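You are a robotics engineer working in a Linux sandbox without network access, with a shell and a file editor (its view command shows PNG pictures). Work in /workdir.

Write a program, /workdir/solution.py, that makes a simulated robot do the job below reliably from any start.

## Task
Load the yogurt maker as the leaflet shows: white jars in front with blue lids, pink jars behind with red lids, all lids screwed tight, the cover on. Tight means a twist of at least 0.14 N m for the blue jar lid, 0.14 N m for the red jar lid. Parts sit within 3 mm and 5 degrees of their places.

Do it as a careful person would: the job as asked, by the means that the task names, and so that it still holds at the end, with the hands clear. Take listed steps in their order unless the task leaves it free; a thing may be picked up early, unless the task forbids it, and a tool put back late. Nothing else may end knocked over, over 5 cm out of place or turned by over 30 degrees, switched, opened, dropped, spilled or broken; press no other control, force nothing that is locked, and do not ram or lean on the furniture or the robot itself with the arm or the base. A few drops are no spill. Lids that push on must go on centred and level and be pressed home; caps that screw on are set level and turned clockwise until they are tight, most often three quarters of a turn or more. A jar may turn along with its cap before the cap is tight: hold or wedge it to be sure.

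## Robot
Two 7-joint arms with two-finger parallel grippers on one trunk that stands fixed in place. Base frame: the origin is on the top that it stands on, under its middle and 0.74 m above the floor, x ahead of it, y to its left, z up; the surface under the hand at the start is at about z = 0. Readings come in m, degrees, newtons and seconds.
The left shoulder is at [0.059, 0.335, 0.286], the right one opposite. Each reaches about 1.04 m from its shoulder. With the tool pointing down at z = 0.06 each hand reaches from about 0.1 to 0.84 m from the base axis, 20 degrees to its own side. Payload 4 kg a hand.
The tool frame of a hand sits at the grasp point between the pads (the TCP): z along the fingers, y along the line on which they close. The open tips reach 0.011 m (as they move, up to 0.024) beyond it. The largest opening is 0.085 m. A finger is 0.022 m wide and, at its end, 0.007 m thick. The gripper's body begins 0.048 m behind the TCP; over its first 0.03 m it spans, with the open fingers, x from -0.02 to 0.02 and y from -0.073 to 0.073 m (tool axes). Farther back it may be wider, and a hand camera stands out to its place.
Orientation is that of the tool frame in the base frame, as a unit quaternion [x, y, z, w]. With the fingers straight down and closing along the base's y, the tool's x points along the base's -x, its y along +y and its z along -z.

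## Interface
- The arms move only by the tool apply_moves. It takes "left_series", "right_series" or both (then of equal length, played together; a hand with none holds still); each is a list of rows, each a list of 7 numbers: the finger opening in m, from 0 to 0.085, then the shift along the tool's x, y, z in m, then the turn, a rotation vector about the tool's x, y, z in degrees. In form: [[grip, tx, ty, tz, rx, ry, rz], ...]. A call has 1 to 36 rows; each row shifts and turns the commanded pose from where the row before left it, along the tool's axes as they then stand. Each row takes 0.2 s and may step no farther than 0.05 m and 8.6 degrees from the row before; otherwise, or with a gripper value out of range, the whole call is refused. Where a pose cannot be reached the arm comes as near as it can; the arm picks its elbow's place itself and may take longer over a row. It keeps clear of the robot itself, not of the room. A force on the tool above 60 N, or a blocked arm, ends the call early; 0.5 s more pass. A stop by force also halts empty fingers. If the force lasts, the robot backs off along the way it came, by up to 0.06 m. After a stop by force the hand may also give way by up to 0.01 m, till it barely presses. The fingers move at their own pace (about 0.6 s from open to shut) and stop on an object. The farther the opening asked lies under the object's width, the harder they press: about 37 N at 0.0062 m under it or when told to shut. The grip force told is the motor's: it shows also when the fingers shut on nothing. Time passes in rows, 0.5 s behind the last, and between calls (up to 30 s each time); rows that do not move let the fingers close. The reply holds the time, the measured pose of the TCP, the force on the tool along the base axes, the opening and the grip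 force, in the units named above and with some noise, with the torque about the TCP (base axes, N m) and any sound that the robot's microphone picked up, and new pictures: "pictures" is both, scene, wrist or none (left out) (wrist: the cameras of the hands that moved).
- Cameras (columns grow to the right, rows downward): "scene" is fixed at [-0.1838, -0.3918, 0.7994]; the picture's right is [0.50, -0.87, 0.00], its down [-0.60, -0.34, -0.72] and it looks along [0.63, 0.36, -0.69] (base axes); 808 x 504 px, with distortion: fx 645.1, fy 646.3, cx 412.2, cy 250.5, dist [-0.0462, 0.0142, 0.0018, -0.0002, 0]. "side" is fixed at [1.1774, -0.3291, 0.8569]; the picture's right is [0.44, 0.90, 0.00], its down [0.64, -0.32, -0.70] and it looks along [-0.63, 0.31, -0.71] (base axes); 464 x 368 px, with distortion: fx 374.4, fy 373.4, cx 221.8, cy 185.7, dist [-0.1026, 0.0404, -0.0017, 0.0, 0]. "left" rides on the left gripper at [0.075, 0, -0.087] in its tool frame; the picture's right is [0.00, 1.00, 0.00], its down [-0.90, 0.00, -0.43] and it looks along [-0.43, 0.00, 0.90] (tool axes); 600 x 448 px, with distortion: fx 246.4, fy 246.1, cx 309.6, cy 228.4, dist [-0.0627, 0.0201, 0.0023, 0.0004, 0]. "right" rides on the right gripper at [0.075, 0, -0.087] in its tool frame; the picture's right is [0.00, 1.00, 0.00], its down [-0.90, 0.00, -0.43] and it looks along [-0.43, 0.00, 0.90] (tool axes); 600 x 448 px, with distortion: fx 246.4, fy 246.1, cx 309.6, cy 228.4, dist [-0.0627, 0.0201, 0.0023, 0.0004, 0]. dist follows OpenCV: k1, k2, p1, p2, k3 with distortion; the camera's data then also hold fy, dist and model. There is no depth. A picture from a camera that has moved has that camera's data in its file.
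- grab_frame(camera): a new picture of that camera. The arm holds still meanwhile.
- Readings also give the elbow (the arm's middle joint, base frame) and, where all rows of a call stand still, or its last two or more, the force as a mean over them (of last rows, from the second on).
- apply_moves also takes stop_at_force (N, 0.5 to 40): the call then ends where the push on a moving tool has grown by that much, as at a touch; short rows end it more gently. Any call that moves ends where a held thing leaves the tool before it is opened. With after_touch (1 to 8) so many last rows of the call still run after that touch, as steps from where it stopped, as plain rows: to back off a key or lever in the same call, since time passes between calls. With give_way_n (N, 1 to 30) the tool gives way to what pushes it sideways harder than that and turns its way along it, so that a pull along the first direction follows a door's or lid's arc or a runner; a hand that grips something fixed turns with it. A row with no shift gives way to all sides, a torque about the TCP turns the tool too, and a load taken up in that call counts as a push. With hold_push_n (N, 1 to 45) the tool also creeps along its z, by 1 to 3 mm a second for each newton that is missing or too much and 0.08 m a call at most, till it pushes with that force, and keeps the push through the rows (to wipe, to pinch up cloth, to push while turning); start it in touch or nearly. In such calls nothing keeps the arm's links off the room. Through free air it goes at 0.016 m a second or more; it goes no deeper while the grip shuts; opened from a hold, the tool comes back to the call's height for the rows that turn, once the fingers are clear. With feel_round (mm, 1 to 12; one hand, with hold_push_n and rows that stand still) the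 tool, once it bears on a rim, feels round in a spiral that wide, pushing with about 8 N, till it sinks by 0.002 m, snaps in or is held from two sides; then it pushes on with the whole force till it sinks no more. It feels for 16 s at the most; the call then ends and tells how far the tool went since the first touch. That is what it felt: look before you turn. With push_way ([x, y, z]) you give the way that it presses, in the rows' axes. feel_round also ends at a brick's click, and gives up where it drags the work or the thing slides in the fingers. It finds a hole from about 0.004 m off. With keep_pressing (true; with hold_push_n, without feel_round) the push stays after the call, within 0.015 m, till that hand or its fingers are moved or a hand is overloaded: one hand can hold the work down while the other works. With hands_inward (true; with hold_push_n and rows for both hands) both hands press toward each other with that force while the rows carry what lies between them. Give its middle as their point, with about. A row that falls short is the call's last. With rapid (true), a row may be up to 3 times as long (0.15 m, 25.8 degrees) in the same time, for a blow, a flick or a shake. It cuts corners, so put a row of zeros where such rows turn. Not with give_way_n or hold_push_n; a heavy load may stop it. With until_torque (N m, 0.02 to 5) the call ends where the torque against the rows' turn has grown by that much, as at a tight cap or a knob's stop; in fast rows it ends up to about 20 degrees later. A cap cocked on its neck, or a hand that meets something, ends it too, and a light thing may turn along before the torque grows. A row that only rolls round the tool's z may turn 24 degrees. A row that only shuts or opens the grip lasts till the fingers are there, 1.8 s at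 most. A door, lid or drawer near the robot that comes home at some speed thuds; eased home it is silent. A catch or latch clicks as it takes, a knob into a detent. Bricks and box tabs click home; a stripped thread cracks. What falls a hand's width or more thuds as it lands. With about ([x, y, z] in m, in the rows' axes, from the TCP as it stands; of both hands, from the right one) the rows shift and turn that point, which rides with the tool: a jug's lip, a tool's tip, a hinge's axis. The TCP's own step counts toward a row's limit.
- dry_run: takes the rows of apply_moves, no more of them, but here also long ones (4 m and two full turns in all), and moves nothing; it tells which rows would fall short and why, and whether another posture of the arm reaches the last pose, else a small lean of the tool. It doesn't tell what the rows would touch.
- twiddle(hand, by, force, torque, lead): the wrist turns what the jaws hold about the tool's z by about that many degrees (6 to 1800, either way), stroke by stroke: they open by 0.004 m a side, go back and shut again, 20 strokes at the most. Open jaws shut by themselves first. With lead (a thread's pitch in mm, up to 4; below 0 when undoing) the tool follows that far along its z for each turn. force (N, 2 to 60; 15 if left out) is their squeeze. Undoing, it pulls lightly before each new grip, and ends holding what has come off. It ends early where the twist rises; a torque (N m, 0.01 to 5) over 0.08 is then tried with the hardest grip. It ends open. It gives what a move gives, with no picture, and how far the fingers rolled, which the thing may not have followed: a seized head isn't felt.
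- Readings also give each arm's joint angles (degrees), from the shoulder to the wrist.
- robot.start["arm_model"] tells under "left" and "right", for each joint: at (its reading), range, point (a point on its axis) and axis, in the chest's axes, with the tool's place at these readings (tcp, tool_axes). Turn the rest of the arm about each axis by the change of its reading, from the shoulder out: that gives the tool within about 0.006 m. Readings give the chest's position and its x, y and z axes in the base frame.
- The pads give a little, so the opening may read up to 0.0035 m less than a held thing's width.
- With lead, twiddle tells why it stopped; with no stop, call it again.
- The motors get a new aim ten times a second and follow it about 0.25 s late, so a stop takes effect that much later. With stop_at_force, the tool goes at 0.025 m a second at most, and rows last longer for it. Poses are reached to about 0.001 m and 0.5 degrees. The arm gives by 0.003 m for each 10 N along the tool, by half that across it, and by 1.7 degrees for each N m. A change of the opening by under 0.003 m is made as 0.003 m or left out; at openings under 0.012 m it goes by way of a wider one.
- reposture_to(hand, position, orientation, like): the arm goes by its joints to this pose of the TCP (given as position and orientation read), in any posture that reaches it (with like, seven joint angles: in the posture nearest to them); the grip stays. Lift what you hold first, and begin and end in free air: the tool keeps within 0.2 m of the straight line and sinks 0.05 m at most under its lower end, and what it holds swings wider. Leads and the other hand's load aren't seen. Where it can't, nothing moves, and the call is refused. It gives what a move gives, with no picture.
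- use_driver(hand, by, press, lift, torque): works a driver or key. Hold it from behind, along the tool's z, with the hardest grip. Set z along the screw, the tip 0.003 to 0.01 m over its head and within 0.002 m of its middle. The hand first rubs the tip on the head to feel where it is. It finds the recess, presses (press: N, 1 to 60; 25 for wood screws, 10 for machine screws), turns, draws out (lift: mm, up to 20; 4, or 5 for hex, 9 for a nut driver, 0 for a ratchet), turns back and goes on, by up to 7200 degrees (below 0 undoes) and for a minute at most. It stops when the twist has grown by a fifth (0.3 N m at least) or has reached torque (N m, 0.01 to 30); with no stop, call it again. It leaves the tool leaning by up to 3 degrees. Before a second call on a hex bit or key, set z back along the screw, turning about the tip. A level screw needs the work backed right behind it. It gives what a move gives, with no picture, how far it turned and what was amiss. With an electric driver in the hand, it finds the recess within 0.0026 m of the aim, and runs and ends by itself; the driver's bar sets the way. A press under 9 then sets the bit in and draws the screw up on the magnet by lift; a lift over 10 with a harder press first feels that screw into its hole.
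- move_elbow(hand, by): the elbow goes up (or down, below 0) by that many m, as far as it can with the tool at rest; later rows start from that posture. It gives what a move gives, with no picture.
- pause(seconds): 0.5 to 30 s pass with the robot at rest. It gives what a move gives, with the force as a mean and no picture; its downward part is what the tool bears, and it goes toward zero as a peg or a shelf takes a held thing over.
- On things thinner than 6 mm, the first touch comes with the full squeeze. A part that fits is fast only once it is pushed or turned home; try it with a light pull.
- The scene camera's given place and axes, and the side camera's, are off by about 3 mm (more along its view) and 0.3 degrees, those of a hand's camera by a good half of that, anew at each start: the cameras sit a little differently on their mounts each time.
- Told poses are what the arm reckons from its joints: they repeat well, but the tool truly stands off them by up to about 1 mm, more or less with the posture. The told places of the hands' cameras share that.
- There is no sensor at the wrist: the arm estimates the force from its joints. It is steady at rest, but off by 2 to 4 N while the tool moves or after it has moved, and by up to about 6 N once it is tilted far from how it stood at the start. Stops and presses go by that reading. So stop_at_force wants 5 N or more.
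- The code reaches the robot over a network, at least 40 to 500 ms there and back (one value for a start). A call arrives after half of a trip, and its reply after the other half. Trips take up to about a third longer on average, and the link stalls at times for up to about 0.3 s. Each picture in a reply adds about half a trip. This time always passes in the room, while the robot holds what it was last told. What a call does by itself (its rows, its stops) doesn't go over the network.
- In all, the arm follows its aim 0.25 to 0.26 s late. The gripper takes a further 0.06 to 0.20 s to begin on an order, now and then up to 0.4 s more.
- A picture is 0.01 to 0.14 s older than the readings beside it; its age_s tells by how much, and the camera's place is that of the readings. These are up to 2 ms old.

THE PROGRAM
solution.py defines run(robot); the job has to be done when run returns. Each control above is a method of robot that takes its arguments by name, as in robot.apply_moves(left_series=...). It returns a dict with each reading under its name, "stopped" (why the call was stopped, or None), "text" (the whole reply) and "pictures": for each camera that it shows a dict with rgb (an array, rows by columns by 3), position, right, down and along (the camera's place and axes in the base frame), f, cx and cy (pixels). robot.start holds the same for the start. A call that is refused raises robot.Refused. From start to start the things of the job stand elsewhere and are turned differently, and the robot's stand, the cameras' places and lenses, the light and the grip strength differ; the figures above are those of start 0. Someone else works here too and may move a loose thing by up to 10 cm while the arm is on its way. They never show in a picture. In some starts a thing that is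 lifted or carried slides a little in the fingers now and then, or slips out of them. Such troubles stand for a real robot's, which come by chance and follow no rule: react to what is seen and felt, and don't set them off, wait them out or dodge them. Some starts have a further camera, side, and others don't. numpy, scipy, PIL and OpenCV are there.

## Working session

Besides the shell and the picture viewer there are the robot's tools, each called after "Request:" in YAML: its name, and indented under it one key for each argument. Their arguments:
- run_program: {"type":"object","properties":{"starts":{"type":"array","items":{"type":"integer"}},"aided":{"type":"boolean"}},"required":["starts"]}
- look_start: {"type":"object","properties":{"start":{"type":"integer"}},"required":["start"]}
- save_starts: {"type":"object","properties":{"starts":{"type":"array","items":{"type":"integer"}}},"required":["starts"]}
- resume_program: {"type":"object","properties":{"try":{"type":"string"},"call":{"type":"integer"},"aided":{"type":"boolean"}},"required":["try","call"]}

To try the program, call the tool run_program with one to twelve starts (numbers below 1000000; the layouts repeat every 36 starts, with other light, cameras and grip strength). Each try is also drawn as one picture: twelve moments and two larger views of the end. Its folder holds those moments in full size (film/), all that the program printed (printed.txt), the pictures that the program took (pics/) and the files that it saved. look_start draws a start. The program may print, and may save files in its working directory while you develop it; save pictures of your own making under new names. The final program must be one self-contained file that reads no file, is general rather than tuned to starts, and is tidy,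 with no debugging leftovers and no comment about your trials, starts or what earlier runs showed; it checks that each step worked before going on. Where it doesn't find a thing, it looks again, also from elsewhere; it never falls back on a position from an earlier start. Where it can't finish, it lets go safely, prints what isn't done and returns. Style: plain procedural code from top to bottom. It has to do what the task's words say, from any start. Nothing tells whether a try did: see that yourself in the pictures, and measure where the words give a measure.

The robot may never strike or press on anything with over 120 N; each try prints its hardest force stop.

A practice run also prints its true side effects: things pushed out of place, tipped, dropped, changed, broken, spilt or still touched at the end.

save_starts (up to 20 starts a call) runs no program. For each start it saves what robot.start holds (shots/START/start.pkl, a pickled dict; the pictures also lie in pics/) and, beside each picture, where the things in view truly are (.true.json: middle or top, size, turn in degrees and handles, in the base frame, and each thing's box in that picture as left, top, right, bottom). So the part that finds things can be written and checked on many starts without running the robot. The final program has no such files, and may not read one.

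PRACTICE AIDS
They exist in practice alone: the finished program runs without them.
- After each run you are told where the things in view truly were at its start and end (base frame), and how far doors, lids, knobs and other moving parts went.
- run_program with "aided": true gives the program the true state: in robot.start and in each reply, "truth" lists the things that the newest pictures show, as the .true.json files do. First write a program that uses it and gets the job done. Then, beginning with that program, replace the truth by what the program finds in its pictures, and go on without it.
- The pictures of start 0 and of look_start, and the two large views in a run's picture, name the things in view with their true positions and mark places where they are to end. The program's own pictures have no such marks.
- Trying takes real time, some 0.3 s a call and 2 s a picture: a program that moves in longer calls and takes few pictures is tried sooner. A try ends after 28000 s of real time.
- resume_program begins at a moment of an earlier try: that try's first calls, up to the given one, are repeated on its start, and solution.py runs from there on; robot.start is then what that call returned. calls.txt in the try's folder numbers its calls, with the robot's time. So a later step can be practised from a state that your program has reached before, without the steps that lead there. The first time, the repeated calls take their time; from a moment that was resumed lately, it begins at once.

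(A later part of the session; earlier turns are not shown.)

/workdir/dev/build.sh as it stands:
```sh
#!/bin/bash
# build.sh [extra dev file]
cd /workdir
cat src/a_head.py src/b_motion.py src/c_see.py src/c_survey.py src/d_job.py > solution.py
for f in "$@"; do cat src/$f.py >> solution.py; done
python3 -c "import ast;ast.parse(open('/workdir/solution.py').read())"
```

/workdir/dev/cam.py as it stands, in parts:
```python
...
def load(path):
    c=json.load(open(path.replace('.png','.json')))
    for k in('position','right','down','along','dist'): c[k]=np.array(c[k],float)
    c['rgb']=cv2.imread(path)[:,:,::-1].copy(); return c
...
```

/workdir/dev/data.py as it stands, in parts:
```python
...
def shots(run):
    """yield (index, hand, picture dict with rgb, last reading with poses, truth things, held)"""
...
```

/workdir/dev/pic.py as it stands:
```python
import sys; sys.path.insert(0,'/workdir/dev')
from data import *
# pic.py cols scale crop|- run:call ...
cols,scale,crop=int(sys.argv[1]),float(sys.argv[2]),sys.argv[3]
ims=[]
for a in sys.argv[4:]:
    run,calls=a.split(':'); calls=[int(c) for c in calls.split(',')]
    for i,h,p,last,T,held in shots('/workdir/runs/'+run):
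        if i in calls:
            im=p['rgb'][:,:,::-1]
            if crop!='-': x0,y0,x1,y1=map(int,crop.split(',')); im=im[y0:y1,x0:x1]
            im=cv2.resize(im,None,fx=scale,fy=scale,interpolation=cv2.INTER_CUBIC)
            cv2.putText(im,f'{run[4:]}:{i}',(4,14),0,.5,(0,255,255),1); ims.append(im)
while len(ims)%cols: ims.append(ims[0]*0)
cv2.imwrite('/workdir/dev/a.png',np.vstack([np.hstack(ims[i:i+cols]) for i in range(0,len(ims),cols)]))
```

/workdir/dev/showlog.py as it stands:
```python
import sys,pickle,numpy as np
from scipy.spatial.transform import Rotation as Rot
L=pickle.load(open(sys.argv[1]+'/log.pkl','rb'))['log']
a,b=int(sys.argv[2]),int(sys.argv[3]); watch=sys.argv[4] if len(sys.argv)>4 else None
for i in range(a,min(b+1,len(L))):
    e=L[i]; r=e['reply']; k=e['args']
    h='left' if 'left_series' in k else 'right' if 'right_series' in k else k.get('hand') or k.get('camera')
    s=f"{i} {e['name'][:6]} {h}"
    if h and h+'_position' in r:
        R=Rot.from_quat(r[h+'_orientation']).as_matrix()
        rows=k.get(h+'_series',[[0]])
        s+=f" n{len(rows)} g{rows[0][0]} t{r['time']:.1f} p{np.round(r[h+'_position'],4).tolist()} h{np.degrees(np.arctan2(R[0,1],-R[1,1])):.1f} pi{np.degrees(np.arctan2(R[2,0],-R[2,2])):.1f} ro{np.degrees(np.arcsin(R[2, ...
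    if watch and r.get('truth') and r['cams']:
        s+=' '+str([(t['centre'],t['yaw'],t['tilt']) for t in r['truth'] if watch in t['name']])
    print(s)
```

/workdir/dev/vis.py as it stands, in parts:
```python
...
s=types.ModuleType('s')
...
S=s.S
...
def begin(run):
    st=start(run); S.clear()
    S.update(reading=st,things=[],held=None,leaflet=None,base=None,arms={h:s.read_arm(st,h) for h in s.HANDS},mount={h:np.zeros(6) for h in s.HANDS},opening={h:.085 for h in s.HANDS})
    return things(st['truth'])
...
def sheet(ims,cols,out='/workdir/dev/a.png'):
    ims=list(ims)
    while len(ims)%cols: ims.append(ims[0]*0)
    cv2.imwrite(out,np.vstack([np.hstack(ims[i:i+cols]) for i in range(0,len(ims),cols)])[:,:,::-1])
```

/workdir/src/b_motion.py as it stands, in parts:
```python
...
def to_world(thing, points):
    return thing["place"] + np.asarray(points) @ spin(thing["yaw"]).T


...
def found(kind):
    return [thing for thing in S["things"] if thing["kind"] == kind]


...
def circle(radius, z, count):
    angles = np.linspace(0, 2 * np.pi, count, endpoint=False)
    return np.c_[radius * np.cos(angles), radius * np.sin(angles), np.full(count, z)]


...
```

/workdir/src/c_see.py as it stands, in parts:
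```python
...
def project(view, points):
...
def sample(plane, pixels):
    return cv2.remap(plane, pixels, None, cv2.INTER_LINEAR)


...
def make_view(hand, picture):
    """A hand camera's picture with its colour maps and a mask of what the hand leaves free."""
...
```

Request:
resume_program:
  try: "033_start21"
  call: 211
  aided: true

```text
start 21: the program ran to its end; ended at 620 s after 88 calls; force stops 0; side effects: none; picture: runs/037_start21/film.png
truly, at the start (base frame, m): yogurt maker base middle [0.58, 0.07, 0.027], turned 2.0 degrees; white yogurt jar middle [0.4, -0.026, 0.033], turned 6.0 degrees; white yogurt jar middle [0.323, 0.063, 0.033], turned -13.0 degrees; white yogurt jar middle [0.201, -0.07, 0.033], turned 19.0 degrees; pink yogurt jar middle [0.401, 0.062, 0.033], turned 5.0 degrees; pink yogurt jar middle [0.366, -0.127, 0.033], turned 8.0 degrees; pink yogurt jar middle [0.23, 0.095, 0.033], turned 22.0 degrees; clear cover middle [0.902, 0.1, 0.039], turned 0.0 degrees; blue jar lid middle [0.467, -0.106, 0.007], turned 0.0 degrees; blue jar lid middle [0.661, -0.107, 0.007], turned -2.0 degrees; blue jar lid middle [0.84, -0.079, 0.007], turned 55.0 degrees; red jar lid middle [0.564, -0.124, 0.007], turned 21.0 degrees; red jar lid middle [0.751, -0.141, 0.007], turned -1.0 degrees; red jar lid middle [0.944, -0.142, 0.007], turned -44.0 degrees; yogurt maker leaflet middle [0.499, 0.305, 0.133], turned -2.0 degrees
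truly, at the end (base frame, m): yogurt maker base middle [0.58, 0.07, 0.027], turned 2.0 degrees; white yogurt jar middle [0.4, -0.026, 0.033], turned 6.0 degrees; white yogurt jar middle [0.323, 0.063, 0.033], turned -13.0 degrees; white yogurt jar middle [0.201, -0.07, 0.033], turned 19.0 degrees; pink yogurt jar middle [0.579, 0.108, 0.051], turned 90.0 degrees; pink yogurt jar middle [0.655, 0.112, 0.051], turned 159.0 degrees; pink yogurt jar middle [0.502, 0.105, 0.051], turned 77.0 degrees; clear cover middle [0.902, 0.1, 0.039], turned 0.0 degrees; blue jar lid middle [0.467, -0.106, 0.007], turned 0.0 degrees; blue jar lid middle [0.661, -0.107, 0.007], turned -2.0 degrees; blue jar lid middle [0.84, -0.079, 0.007], turned 55.0 degrees; red jar lid middle [0.655, 0.112, 0.079], turned 37.0 degrees; red jar lid middle [0.579, 0.108, 0.079], turned 6.0 degrees; red jar lid middle [0.502, 0.105, 0.084], turned -19.0 degrees; yogurt maker leaflet middle [0.499, 0.305, 0.133], turned -2.0 degrees
[13 t446] search 6 []
lid [ 0.94052379 -0.14238758  0.        ]
True
[1.6, -0.9, -1.1]
[31 t487] search 6 []
lid [ 1.04062498 -0.12314133  0.        ]
[37 t515] drew nearer red lid [ 1.041 -0.123  0.   ]
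[49 t529] search 6 []
[54 t550] confirm red lid False q0.00 [ 0.9789 -0.1357  0.    ] err [79.9 49.3  0. ]
[55 t552] PICK False red lid right 15 45 0.0748 
[67 t568] search 6 []
```

```bash
cd /workdir; dev/build.sh log force
```

```text
(no output)
```

Request:
run_program:
  starts: [58,59,65,45]
  aided: true

```text
start 58: the program ran to its end; ended at 1756 s after 848 calls; force stops 0; side effects: none; picture: runs/038_start58/film.png
truly, at the start (base frame, m): yogurt maker base middle [0.495, 0.09, 0.027], turned -5.0 degrees; white yogurt jar middle [0.291, -0.069, 0.033], turned 7.0 degrees; white yogurt jar middle [0.252, 0.159, 0.033], turned -30.0 degrees; white yogurt jar middle [0.157, -0.162, 0.033], turned 29.0 degrees; pink yogurt jar middle [0.292, 0.034, 0.033], turned -2.0 degrees; pink yogurt jar middle [0.197, -0.006, 0.033], turned 33.0 degrees; pink yogurt jar middle [0.149, 0.208, 0.033], turned 28.0 degrees; clear cover middle [0.812, 0.096, 0.039], turned -8.0 degrees; blue jar lid middle [0.391, -0.099, 0.007], turned -5.0 degrees; blue jar lid middle [0.57, -0.071, 0.007], turned -6.0 degrees; blue jar lid middle [0.665, -0.196, 0.007], turned 82.0 degrees; red jar lid middle [0.483, -0.112, 0.007], turned 8.0 degrees; red jar lid middle [0.719, -0.08, 0.007], turned 25.0 degrees; red jar lid middle [0.866, -0.07, 0.007], turned -14.0 degrees; yogurt maker leaflet middle [0.442, 0.327, 0.133], turned 2.0 degrees
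truly, at the end (base frame, m): yogurt maker base middle [0.495, 0.09, 0.027], turned -4.0 degrees; white yogurt jar middle [0.567, 0.047, 0.051], turned 71.0 degrees; white yogurt jar middle [0.417, 0.059, 0.051], turned 22.0 degrees; white yogurt jar middle [0.491, 0.052, 0.051], turned 127.0 degrees; pink yogurt jar middle [0.573, 0.122, 0.051], turned -179.0 degrees; pink yogurt jar middle [0.498, 0.129, 0.051], turned 171.0 degrees; pink yogurt jar middle [0.422, 0.135, 0.051], turned 61.0 degrees; clear cover middle [0.495, 0.09, 0.085], turned -5.0 degrees; blue jar lid middle [0.491, 0.052, 0.079], turned -6.0 degrees; blue jar lid middle [0.417, 0.059, 0.079], turned 16.0 degrees; blue jar lid middle [0.567, 0.047, 0.079], turned 73.0 degrees; red jar lid middle [0.573, 0.122, 0.079], turned 73.0 degrees; red jar lid middle [0.498, 0.129, 0.079], turned 20.0 degrees; red jar lid middle [0.422, 0.135, 0.079], turned -11.0 degrees; yogurt maker leaflet middle [0.442, 0.327, 0.133], turned 2.0 degrees
[84 t176] PICK False red lid right 30 0 0.074 AWRY
[115 t243] turned over right [ 0.681 -0.289  0.102]
[127 t256] search 6 []
[132 t278] PICK False red lid right 0 0 0.074 AWRY
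[167 t352] turned over right [ 0.602 -0.251  0.103]
[179 t366] search 6 []
[428 t892] PICK False blue lid right 15 0 0.0748 AWRY
[458 t955] turned over right [ 0.68  -0.292  0.104]
[471 t972] search 6 []
[477 t993] PICK False blue lid right 8 0 0.0745 AWRY
[507 t1058] turned over right [ 0.679 -0.172  0.105]
[519 t1073] search 6 []
[524 t1095] PICK False blue lid right 15 0 0.074 AWRY
[554 t1161] turned over right [ 0.68  -0.212  0.104]
[566 t1175] search 6 []
[571 t1196] PICK False blue lid right 15 0 0.074 AWRY
[606 t1272] turned over right [ 0.719 -0.251  0.102]
[618 t1285] search 6 []

start 59: the program ran to its end; ended at 1570 s after 750 calls; force stops 0; side effects: none; picture: runs/038_start59/film.png
truly, at the start (base frame, m): yogurt maker base middle [0.474, -0.157, 0.027], turned -39.0 degrees; white yogurt jar middle [0.28, -0.08, 0.033], turned -57.0 degrees; white yogurt jar middle [0.322, 0.088, 0.033], turned -23.0 degrees; white yogurt jar middle [0.102, 0.016, 0.033], turned -41.0 degrees; pink yogurt jar middle [0.338, -0.029, 0.033], turned -44.0 degrees; pink yogurt jar middle [0.145, -0.078, 0.033], turned -23.0 degrees; pink yogurt jar middle [0.265, 0.184, 0.033], turned -17.0 degrees; clear cover middle [0.704, -0.372, 0.039], turned -39.0 degrees; blue jar lid middle [0.245, -0.25, 0.007], turned -55.0 degrees; blue jar lid middle [0.394, -0.324, 0.007], turned -22.0 degrees; blue jar lid middle [0.421, -0.501, 0.007], turned -69.0 degrees; red jar lid middle [0.34, -0.261, 0.007], turned -45.0 degrees; red jar lid middle [0.476, -0.42, 0.007], turned -15.0 degrees; red jar lid middle [0.578, -0.469, 0.007], turned -51.0 degrees; yogurt maker leaflet middle [0.57, 0.101, 0.133], turned -39.0 degrees
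truly, at the end (base frame, m): yogurt maker base middle [0.475, -0.157, 0.027], turned -39.0 degrees; white yogurt jar middle [0.451, -0.186, 0.051], turned -6.0 degrees; white yogurt jar middle [0.51, -0.233, 0.051], turned 87.0 degrees; white yogurt jar middle [0.392, -0.138, 0.051], turned 72.0 degrees; pink yogurt jar middle [0.557, -0.174, 0.051], turned 140.0 degrees; pink yogurt jar middle [0.498, -0.126, 0.051], turned 119.0 degrees; pink yogurt jar middle [0.44, -0.079, 0.051], turned 50.0 degrees; clear cover middle [0.476, -0.157, 0.085], turned -38.0 degrees; blue jar lid middle [0.392, -0.138, 0.079], turned -69.0 degrees; blue jar lid middle [0.451, -0.186, 0.079], turned -33.0 degrees; blue jar lid middle [0.51, -0.233, 0.079], turned -11.0 degrees; red jar lid middle [0.44, -0.079, 0.079], turned -1.0 degrees; red jar lid middle [0.557, -0.174, 0.079], turned -12.0 degrees; red jar lid middle [0.498, -0.126, 0.079], turned -74.0 degrees
[89 t189] PICK False red lid right 0 0 0.074 AWRY
[119 t253] turned over right [ 0.562 -0.565  0.105]
[131 t268] search 6 []
[136 t289] PICK False red lid right 330 0 0.074 AWRY
[171 t366] turned over right [ 0.601 -0.684  0.101]
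[183 t381] search 6 []
[433 t903] PICK False blue lid right 338 0 0.0743 AWRY
[464 t970] turned over right [ 0.563 -0.606  0.103]
[477 t988] search 6 []
[482 t1008] PICK False blue lid right 338 0 0.0749 AWRY
[518 t1086] turned over right [ 0.642 -0.642  0.104]
[530 t1102] search 6 []

start 65: the program ran to its end; ended at 921 s after 452 calls; force stops 0; side effects: none; picture: runs/038_start65/film.png
truly, at the start (base frame, m): yogurt maker base middle [0.345, -0.221, 0.027], turned -91.0 degrees; white yogurt jar middle [0.201, -0.01, 0.033], turned -59.0 degrees; white yogurt jar middle [0.466, 0.074, 0.033], turned -99.0 degrees; white yogurt jar middle [0.139, 0.148, 0.033], turned -98.0 degrees; pink yogurt jar middle [0.346, -0.028, 0.033], turned -96.0 degrees; pink yogurt jar middle [0.284, 0.081, 0.033], turned -58.0 degrees; pink yogurt jar middle [0.455, 0.199, 0.033], turned -120.0 degrees; clear cover middle [0.382, -0.522, 0.039], turned -99.0 degrees; blue jar lid middle [0.186, -0.099, 0.007], turned -96.0 degrees; blue jar lid middle [0.204, -0.258, 0.007], turned -97.0 degrees; blue jar lid middle [0.138, -0.43, 0.007], turned -76.0 degrees; red jar lid middle [0.203, -0.184, 0.007], turned -91.0 degrees; red jar lid middle [0.198, -0.349, 0.007], turned -99.0 degrees; red jar lid middle [0.135, -0.528, 0.007], turned -101.0 degrees; yogurt maker leaflet middle [0.614, -0.106, 0.133], turned -90.0 degrees
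truly, at the end (base frame, m): yogurt maker base middle [0.345, -0.221, 0.027], turned -91.0 degrees; white yogurt jar middle [0.273, -0.123, 0.085], turned -41.0 degrees; white yogurt jar middle [0.305, -0.297, 0.051], turned -62.0 degrees; white yogurt jar middle [0.139, 0.148, 0.033], turned -98.0 degrees; pink yogurt jar middle [0.381, -0.297, 0.051], turned 5.0 degrees; pink yogurt jar middle [0.385, -0.145, 0.051], turned 26.0 degrees; pink yogurt jar middle [0.383, -0.221, 0.051], turned -70.0 degrees; clear cover middle [0.447, -0.5, 0.039], turned -92.0 degrees; blue jar lid middle [0.186, -0.099, 0.007], turned -96.0 degrees; blue jar lid middle [0.204, -0.258, 0.007], turned -97.0 degrees; blue jar lid middle [0.138, -0.43, 0.007], turned -76.0 degrees; red jar lid middle [0.383, -0.221, 0.079], turned -130.0 degrees; red jar lid middle [0.385, -0.145, 0.079], turned -144.0 degrees; red jar lid middle [0.381, -0.297, 0.079], turned 10.0 degrees
[86 t179] PICK False red lid right 292 -30 0.0743 AWRY
[122 t256] turned over right [ 0.411 -0.76   0.104]
[134 t270] search 6 []
[139 t291] PICK False red lid right 308 0 0.0741 AWRY
[175 t367] turned over right [ 0.331 -0.759  0.104]
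[187 t381] search 6 []
[410 t846] STOP stopped in row 7 (left hand): the held thing left the tool; the commanded pose is now the measured one
[410 t848] no travel left [  0.306  -0.22    0.16  -38.263   0.   ]
[410 t848] PUT False white jar 1 off [-15.7  33. ] yaw -63.6
[424 t866] search 6 ['white jar']
[437 t890] search 12 ['white jar']
[452 t921] search 12 ['white jar']
Stopped: not found: white jar. Not done: white jar, white jar, blue lid, blue lid, blue lid, cover.

start 45: the program ran to its end; ended at 1898 s after 780 calls; force stops 0; side effects: none; picture: runs/038_start45/film.png
truly, at the start (base frame, m): yogurt maker base middle [0.598, 0.082, 0.027], turned -1.0 degrees; white yogurt jar middle [0.393, -0.012, 0.033], turned 8.0 degrees; white yogurt jar middle [0.402, 0.18, 0.033], turned 30.0 degrees; white yogurt jar middle [0.34, -0.104, 0.033], turned 17.0 degrees; pink yogurt jar middle [0.414, 0.086, 0.033], turned -3.0 degrees; pink yogurt jar middle [0.316, 0.01, 0.033], turned -8.0 degrees; pink yogurt jar middle [0.266, 0.181, 0.033], turned -10.0 degrees; clear cover middle [0.911, 0.062, 0.039], turned 2.0 degrees; blue jar lid middle [0.475, -0.092, 0.007], turned -12.0 degrees; blue jar lid middle [0.66, -0.13, 0.007], turned -4.0 degrees; blue jar lid middle [0.816, -0.089, 0.007], turned 2.0 degrees; red jar lid middle [0.574, -0.159, 0.007], turned 163.0 degrees; red jar lid middle [0.741, -0.068, 0.007], turned 3.0 degrees; red jar lid middle [0.928, -0.113, 0.007], turned 135.0 degrees; yogurt maker leaflet middle [0.684, 0.33, 0.133], turned 0.0 degrees
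truly, at the end (base frame, m): yogurt maker base middle [0.598, 0.082, 0.027], turned -1.0 degrees; white yogurt jar middle [0.597, 0.044, 0.051], turned 117.0 degrees; white yogurt jar middle [0.52, 0.046, 0.051], turned 132.0 degrees; white yogurt jar middle [0.673, 0.043, 0.051], turned 106.0 degrees; pink yogurt jar middle [0.599, 0.121, 0.051], turned 107.0 degrees; pink yogurt jar middle [0.674, 0.119, 0.051], turned 121.0 degrees; pink yogurt jar middle [0.523, 0.123, 0.051], turned 107.0 degrees; clear cover middle [0.599, 0.083, 0.085], turned -1.0 degrees; blue jar lid middle [0.673, 0.043, 0.079], turned -25.0 degrees; blue jar lid middle [0.597, 0.044, 0.079], turned 55.0 degrees; blue jar lid middle [0.52, 0.046, 0.079], turned 45.0 degrees; red jar lid middle [0.674, 0.119, 0.079], turned -141.0 degrees; red jar lid middle [0.599, 0.121, 0.079], turned 15.0 degrees; red jar lid middle [0.523, 0.123, 0.079], turned 169.0 degrees
[88 t212] PICK False red lid left 330 15 0.0739 AWRY
[124 t308] turned over right [ 0.642 -0.212  0.103]
[137 t329] search 6 []
[143 t356] PICK False red lid right 30 15 0.0749 AWRY
[178 t445] turned over right [ 0.68  -0.29   0.106]
[191 t466] search 6 []
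[436 t1066] PICK False blue lid left 300 0 0.0739 AWRY
[471 t1153] turned over left [ 0.485 -0.18   0.104]
[484 t1174] search 6 []
[490 t1198] PICK False blue lid left 308 0 0.0742 AWRY
[525 t1288] turned over left [ 0.407 -0.18   0.103]
[539 t1310] search 6 []
[679 t1653] STOP stopped in row 6 (right hand): the held thing left the tool; the commanded pose is now the measured one
[680 t1657] PICK False blue lid right 30 30 0.0 
[693 t1678] search 6 []
```

```bash
cd /workdir; cat dev/drops.py | head -30; python3 dev/drops.py 02 03 2>&1 | cut -c1-200 | tail -40; python3 dev/showlog.py runs/038_start65 405 412 | cut -c1-200; python3 dev/pic.py 3 0.8 - 038_start65:413,415,417,420,422,424
```

```text
import sys,pickle,numpy as np,glob
sys.path.insert(0,'dev')
from data import *
for f in sorted(sum([glob.glob(f'runs/{p}*/log.pkl') for p in sys.argv[1:]],[])):
    L=pickle.load(open(f,'rb'))['log']
    for i,e in enumerate(L):
        r=e['reply']
        if 'things' in e and e['held'] and 'held thing left' in (r.get('stopped') or '') and not (L[i-1]['held'] and 'held thing left' in (L[i-1]['reply'].get('stopped') or '')):
            h='left' if 'left_series' in e['args'] else 'right'
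            kind=e['held']['kind']; p=np.array(r[h+'_position'])
            before=[x for x in L[:i] if x['reply'].get('truth') and x['reply']['cams']]
            seen={}
            out=None
            for x in L[i+1:i+16]:
                if x['reply'].get('truth') and x['reply']['cams']:
                    c=[t for t in things(x['reply']['truth']) if t['kind']==kind]
                    known=[t['place'] for t in L[i]['things'] if t['kind']==kind]
                    known=sorted(known,key=lambda q:np.linalg.norm(q-p))[1:]
                    c=[t for t in c if all(np.linalg.norm(t['place'][:2]-q[:2])>.01 for q in known)]
                    if c: out=c[0]
            print(f[5:-8],i,kind,'z%.3f'%p[2],'->',out and (np.round(out['place']-p*[1,1,0],3).tolist(),out['tilt']))
021_start2 45 pink jar z0.122 -> ([0.004, -0.002, 0.0], 0)
024_start29 181 red lid z0.131 -> ([0.002, -0.057, 0.0], 180)
024_start30 88 red lid z0.131 -> None
024_start32 111 red lid z0.117 -> ([-0.044, -0.006, 0.0], 0)
031_start13 221 red lid z0.130 -> ([0.046, -0.03, 0.0], 0)
031_start16 48 pink jar z0.121 -> ([-0.001, -0.001, 0.0], 0)
031_start16 68 pink jar z0.143 -> ([-0.017, -0.058, -0.011], 90)
031_start34 315 white jar z0.151 -> ([0.062, 0.022, -0.008], 90)
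032_start15 310 white jar z0.126 -> ([0.005, -0.004, 0.0], 0)
032_start16 391 white jar z0.124 -> ([-0.001, -0.007, 0.0], 0)
032_start32 173 pink jar lying z0.140 -> None
033_start24 42 pink jar z0.160 -> ([-0.068, -0.038, -0.009], 90)
033_start55 62 pink jar z0.143 -> ([-0.027, -0.058, -0.008], 90)
038_start45 679 blue lid z0.130 -> ([0.014, 0.008, 0.0], 0)
038_start65 410 white jar z0.160 -> ([-0.018, 0.065, 0.042], 17)
405 apply_ left n16 g0.076 t839.9 p[0.2012, -0.0089, 0.0941] h-67.6 pi0.1 ro0.1 F[0.0, 0.5, 2.3] T[-0.05, -0.07, 0.08] w0.0759 {'stop_at_force': 6} 
406 grab_f left
407 apply_ left n10 g0.076 t842.6 p[0.201, -0.0087, 0.0554] h-67.6 pi0.1 ro0.1 F[1.0, 1.5, 1.0] T[-0.24, 0.24, 0.06] w0.0759 {'stop_at_force': 6} 
408 apply_ left n2 g0.0 t844.5 p[0.2011, -0.0087, 0.0555] h-67.6 pi0.1 ro0.1 F[1.0, 1.0, 1.6] T[-0.22, 0.26, 0.06] w0.0531  
409 apply_ left n6 g0.0 t846.2 p[0.2005, -0.009, 0.1608] h-67.6 pi-0.2 ro-0.1 F[0.4, -0.4, -1.6] T[0.06, 0.06, -0.12] w0.0531  
410 apply_ left n8 g0.0 t848.3 p[0.2908, -0.1878, 0.16] h-41.9 pi-0.3 ro-0.2 F[-0.1, 0.9, 1.9] T[-0.21, 0.02, -0.1] w0.0  stopped in row 7 (left hand): the held thing left the tool; the comman
411 apply_ left n10 g0.0 t851.6 p[0.3, 0.0805, 0.3991] h-45.0 pi0.1 ro0.3 F[0.3, -0.2, -0.2] T[-0.07, 0.17, -0.02] w0.0  
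412 grab_f left
```

View /workdir/runs/038_start65/film.png

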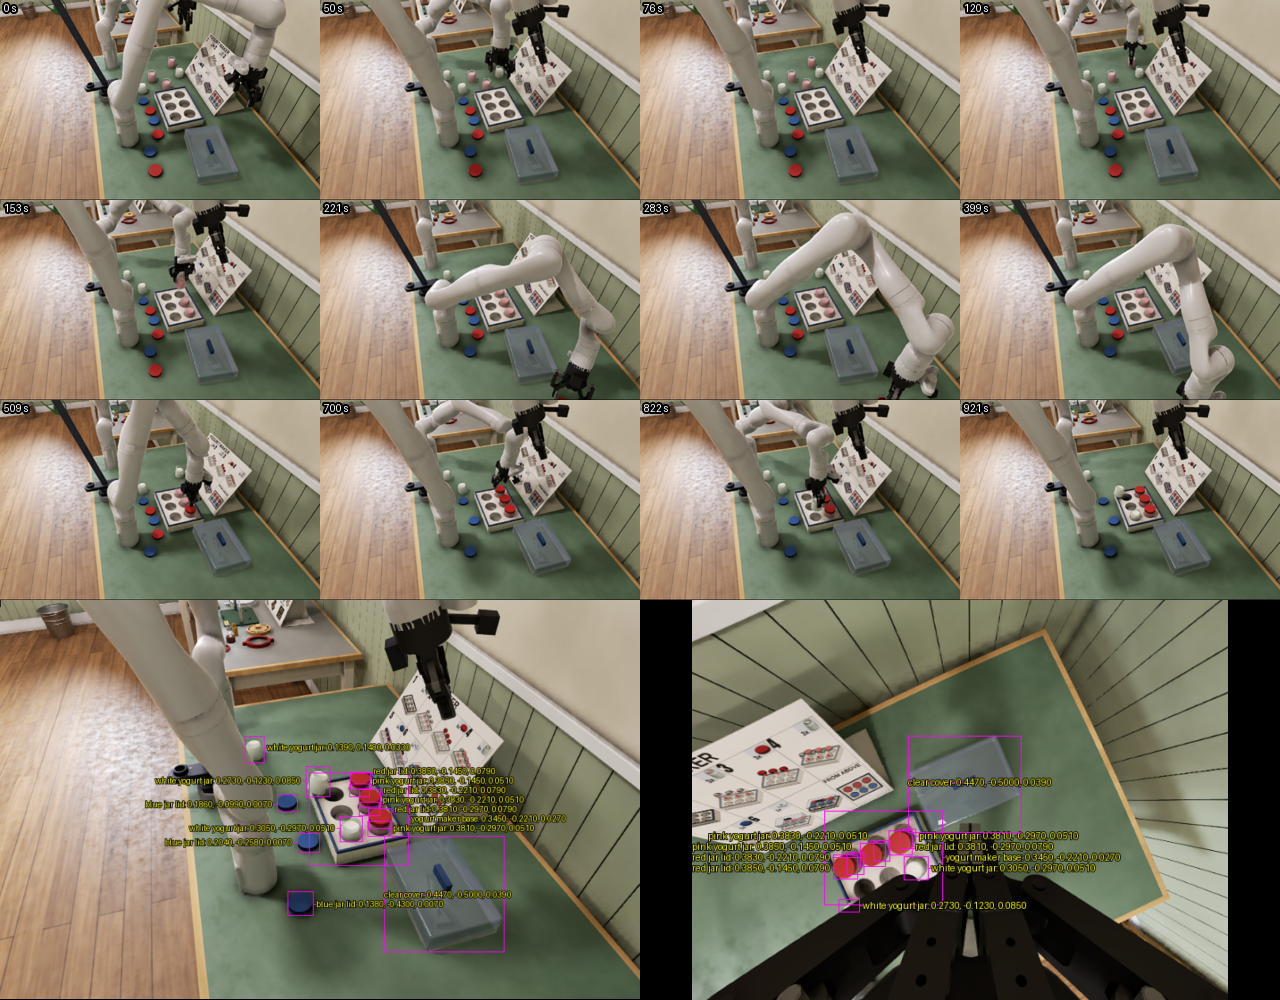

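View /workdir/dev/a.png

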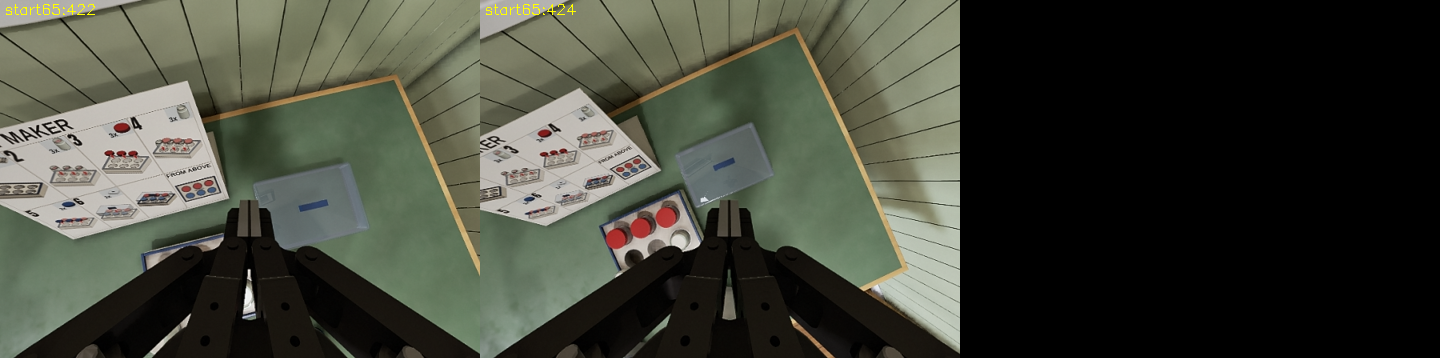

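```bash
cd /workdir; python3 dev/showlog.py runs/038_start65 411 452 | grep grab | cut -d' ' -f1,3 | tr '\n' ' '; python3 dev/pic.py 3 0.8 - 038_start65:412,414,417,420,426,433,439,441,448; cat dev/vis.py dev/data.py
```

```text
412 left 414 left 416 left 419 right 422 right 424 right 426 left 428 left 430 left 433 right 435 right 437 right 439 left 442 left 444 left 446 right 449 right 452 right import sys; sys.path.insert(0,'/workdir/dev')
from data import *
import types,time
s=types.ModuleType('s')
exec(compile(''.join(open('/workdir/src/'+f).read() for f in ['a_head.py','b_motion.py','c_see.py']+[f for f in ['c_survey.py'] if os.path.exists('/workdir/src/'+f)]),'all','exec'),s.__dict__)
S=s.S
np.set_printoptions(precision=2,suppress=True,linewidth=200)
def begin(run):
    st=start(run); S.clear()
    S.update(reading=st,things=[],held=None,leaflet=None,base=None,arms={h:s.read_arm(st,h) for h in s.HANDS},mount={h:np.zeros(6) for h in s.HANDS},opening={h:.085 for h in s.HANDS})
    return things(st['truth'])
def views(run,upto=999):
    out=[]
    for n,(i,h,p,last,T,held) in enumerate(shots(run)):
        if n>=upto: break
        S['reading']=last; v=s.make_view(h,p); v.update(i=i,T=T,held=held,last=last); out.append(v)
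    return out
def draw(v,things,reach=.002,scale=2,crop=None):
    im=cv2.resize(v['rgb'],None,fx=scale,fy=scale,interpolation=cv2.INTER_CUBIC)
    for t in things:
        P,R,M=s.find_edges(v,s.free_mask(v,t),t,reach)
        for uv,m in zip(s.project(v,P),M):
            cv2.circle(im,tuple(np.int32(np.rint((uv+.5)*scale-.5)).tolist()),1,(255,0,255) if np.isnan(m) else (0,255,0) if abs(m)<1.5 else (255,255,0),-1)
    if crop: im=im[crop[1]*scale:crop[3]*scale,crop[0]*scale:crop[2]*scale]
    return im.copy()
def sheet(ims,cols,out='/workdir/dev/a.png'):
    ims=list(ims)
    while len(ims)%cols: ims.append(ims[0]*0)
    cv2.imwrite(out,np.vstack([np.hstack(ims[i:i+cols]) for i in range(0,len(ims),cols)])[:,:,::-1])
import json,pickle,glob,os,numpy as np,cv2
KINDS = {"yogurt maker base": "base", "white yogurt jar": "white jar", "pink yogurt jar": "pink jar",
         "blue jar lid": "blue lid", "red jar lid": "red lid", "clear cover": "cover", "yogurt maker leaflet": "leaflet"}
def things(T):
    out=_things(T)
    for t in out:
        if t["kind"]=="leaflet":
            a=np.radians(t["yaw"]); t["place"]=t["place"]-.096*np.array([-np.sin(a),np.cos(a),0])
    return out
def _things(T): return [dict(kind=KINDS[t["name"]], place=np.r_[t["centre"][:2], t["foot_top_z"][0]], yaw=float(t["yaw"]), well=None, tilt=t["tilt"]) for t in T if t["name"] in KINDS]
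def shots(run):
    """yield (index, hand, picture dict with rgb, last reading with poses, truth things, held)"""
    D=pickle.load(open(run+'/log.pkl','rb')); last=None
    files={h:sorted(glob.glob(f'{run}/pics/*_{h}.png')) for h in('left','right')}
    for i,e in enumerate(D['log']):
        r=e['reply']
        if 'left_position' in r: last=r
        for h in('right','left'):
            if h in r['cams'] and files[h]:
                f=files[h].pop(0); assert np.allclose(json.load(open(f[:-3]+'json'))['position'],r['cams'][h]['position'],atol=1e-3)
                yield i,h,dict(r['cams'][h],file=f,rgb=cv2.imread(f)[:,:,::-1].copy()),last,things(r.get('truth') or []),e['held']
def start(run):
    D=pickle.load(open(run+'/log.pkl','rb')); return dict(D['log'][0]['reply'],arm_model=D['arm_model'])
```

View /workdir/dev/a.png

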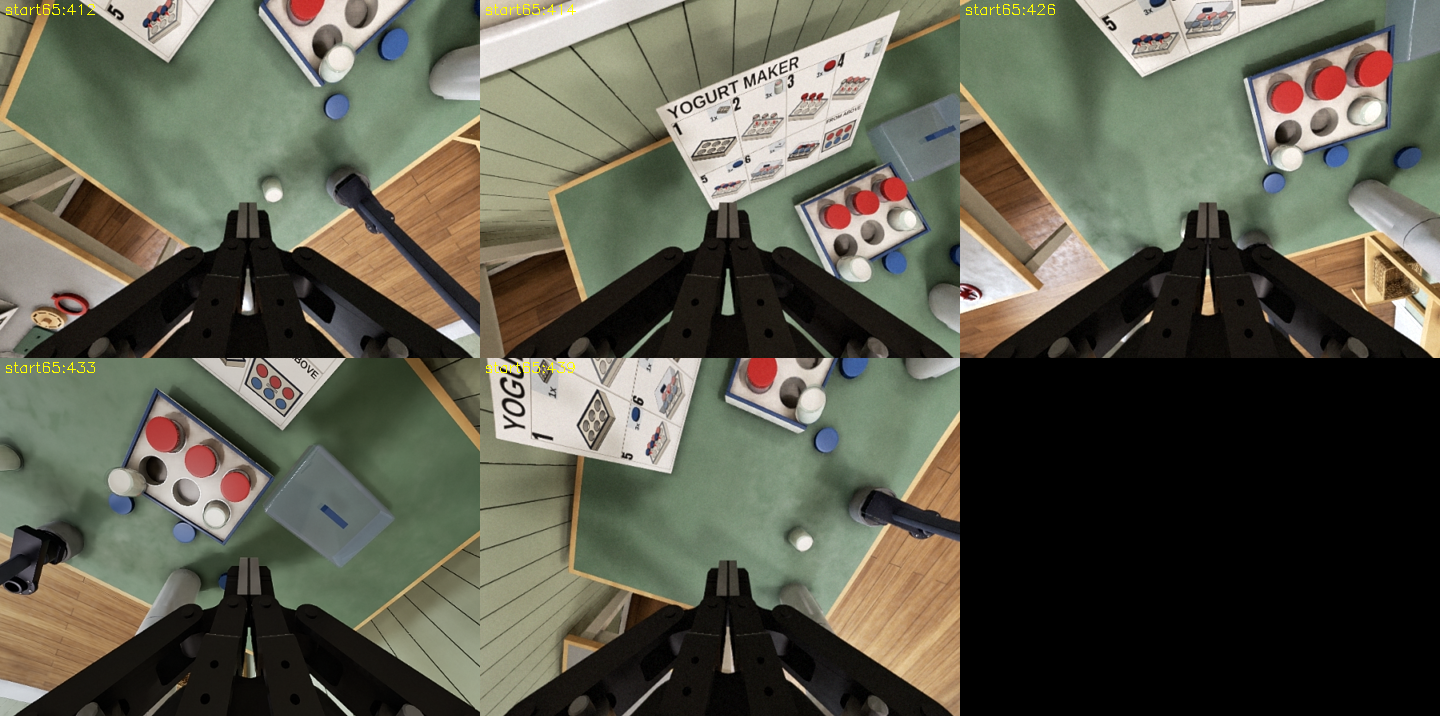

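```bash
cd /workdir; cat > dev/t26.py <<'E'
import sys; sys.path.insert(0,'/workdir/dev')
from vis import *
def feats(rgb):
    smooth = cv2.GaussianBlur(np.float32(rgb), (0, 0), 0.7)
    red, green, blue = cv2.split(np.log((smooth + 4) / (1 - 0.7 * smooth / 255)))
    warm, cool = red - green, blue - green
    top = (warm < 0) & (cool < -0.15) & (smooth[..., 1] > 50)
    return [plane - (np.median(plane[top]) if top.mean() > 0.02 else usual) for plane, usual in ((warm, -0.15), (cool, -0.38), (green, 5.4))]
ims=[]
for run in sorted(glob.glob('/workdir/runs/03[138]_*')):
    begin(run); L=pickle.load(open(run+'/log.pkl','rb'))['log']; got=None
    for i,h,p,last,T,held in shots(run):
        th=L[i]['things']; inw=[t for t in th if t['kind']=='white jar' and t['well'] is not None]; lids=[t for t in th if t['kind']=='blue lid' and t['well'] is not None]
        if inw and not lids and (last[h+'_position'][2]>.3 or not got or got[0]==0) : got=(last[h+'_position'][2]>.3,i,h,p,last,inw)
    if not got: continue
    hi,i,h,p,last,inw=got
    S.update(reading=last,mount=L[i]['mount'],things=L[i]['things']); S['base']=s.found('base')[0]; v=s.make_view(h,p); F=feats(p['rgb'])
    def med(P): 
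        px=s.project(v,P[None]); ok=s.sample(v['free'],px)>.9
        return np.array([np.median(s.sample(f,px)[ok]) if ok.any() else np.nan for f in F])
    deck=s.to_world(S['base'],[[x,y,.048] for x in(-.115,-.038,.038,.115) for y in(-.075,-.07,0)])
    top=np.vstack([t['place']+s.circle(.008,.0495,8) for t in inw])
    print(run[-11:],hi,'deck',med(deck),'yog',med(top),'diff',med(top)-med(deck))
    c=np.int32(s.project(v,S['base']['place']+[0,0,.05]))
    if hi:
        d=med(deck); cream=np.clip(((d[0]+d[1])-(F[0]+F[1]))/.25,0,1)*v['matches'][3]
        x0,y0=np.clip(c[0]-110,0,380),np.clip(c[1]-90,0,268)
        ims+= [cv2.resize(a[y0:y0+180,x0:x0+220],None,fx=1.4,fy=1.4) for a in (p['rgb'],np.uint8(np.dstack([cream]*3)*255))]
sheet(ims[:16],4)
E
python3 dev/t26.py 2>&1 | grep -v Warn
```

```text
031_start11 False deck [0.23 0.21 0.75] yog [-0.35  0.93 -0.77] diff [-0.58  0.72 -1.52]
031_start13 False deck [0.27 0.25 0.04] yog [-0.24  0.93 -1.16] diff [-0.51  0.68 -1.21]
031_start18 False deck [0.27 0.22 0.78] yog [-0.32  0.91 -0.73] diff [-0.6   0.69 -1.51]
031_start25 False deck [0.29 0.19 0.04] yog [-0.29  0.85 -1.27] diff [-0.57  0.66 -1.32]
031_start31 False deck [0.31 0.24 0.98] yog [-0.32  0.96 -0.56] diff [-0.63  0.73 -1.54]
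031_start33 True deck [0.28 0.24 0.69] yog [0.18 0.26 0.81] diff [-0.11  0.01  0.12]
031_start34 True deck [0.35 0.14 0.54] yog [0.26 0.17 0.79] diff [-0.09  0.03  0.25]
/031_start5 False deck [0.29 0.25 0.16] yog [-0.48  1.01 -1.14] diff [-0.77  0.76 -1.29]
/031_start6 False deck [0.29 0.16 0.62] yog [-0.3   0.88 -0.86] diff [-0.59  0.72 -1.49]
/031_start9 False deck [0.26 0.19 0.59] yog [-0.26  0.82 -0.93] diff [-0.52  0.63 -1.52]
033_start21 False deck [0.27 0.21 0.73] yog [-0.22  0.84 -0.72] diff [-0.49  0.63 -1.45]
033_start22 False deck [0.29 0.26 0.13] yog [-0.25  0.8  -1.43] diff [-0.54  0.54 -1.56]
033_start24 False deck [0.28 0.18 0.68] yog [-0.25  0.85 -0.87] diff [-0.53  0.68 -1.55]
033_start27 False deck [0.29 0.22 0.16] yog [-0.25  0.89 -0.96] diff [-0.54  0.67 -1.12]
033_start28 False deck [0.26 0.18 0.75] yog [-0.33  0.88 -0.74] diff [-0.58  0.7  -1.49]
033_start48 False deck [0.29 0.19 0.75] yog [-0.31  0.92 -0.92] diff [-0.6   0.73 -1.68]
033_start51 False deck [0.31 0.26 0.27] yog [-0.31  0.97 -1.19] diff [-0.62  0.71 -1.47]
033_start52 False deck [0.29 0.19 0.79] yog [-0.35  0.93 -0.7 ] diff [-0.64  0.74 -1.49]
033_start55 False deck [0.29 0.2  0.76] yog [-0.36  1.   -0.75] diff [-0.65  0.8  -1.51]
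033_start62 False deck [0.27 0.2  0.63] yog [-0.37  0.94 -0.69] diff [-0.63  0.74 -1.32]
033_start68 False deck [0.3  0.23 0.67] yog [-0.35  0.89 -1.02] diff [-0.65  0.66 -1.69]
033_start70 False deck [0.27 0.22 0.58] yog [0.25 0.28 1.08] diff [-0.02  0.07  0.5 ]
038_start45 True deck [0.27 0.26 0.63] yog [0.2  0.27 0.77] diff [-0.08  0.02  0.14]
038_start58 True deck [0.35 0.14 0.54] yog [0.3  0.16 0.99] diff [-0.05  0.02  0.45]
038_start59 True deck [0.32 0.18 0.58] yog [0.26 0.22 0.91] diff [-0.05  0.04  0.33]
038_start65 True deck [0.2  0.2  0.54] yog [nan nan nan] diff [nan nan nan]
```

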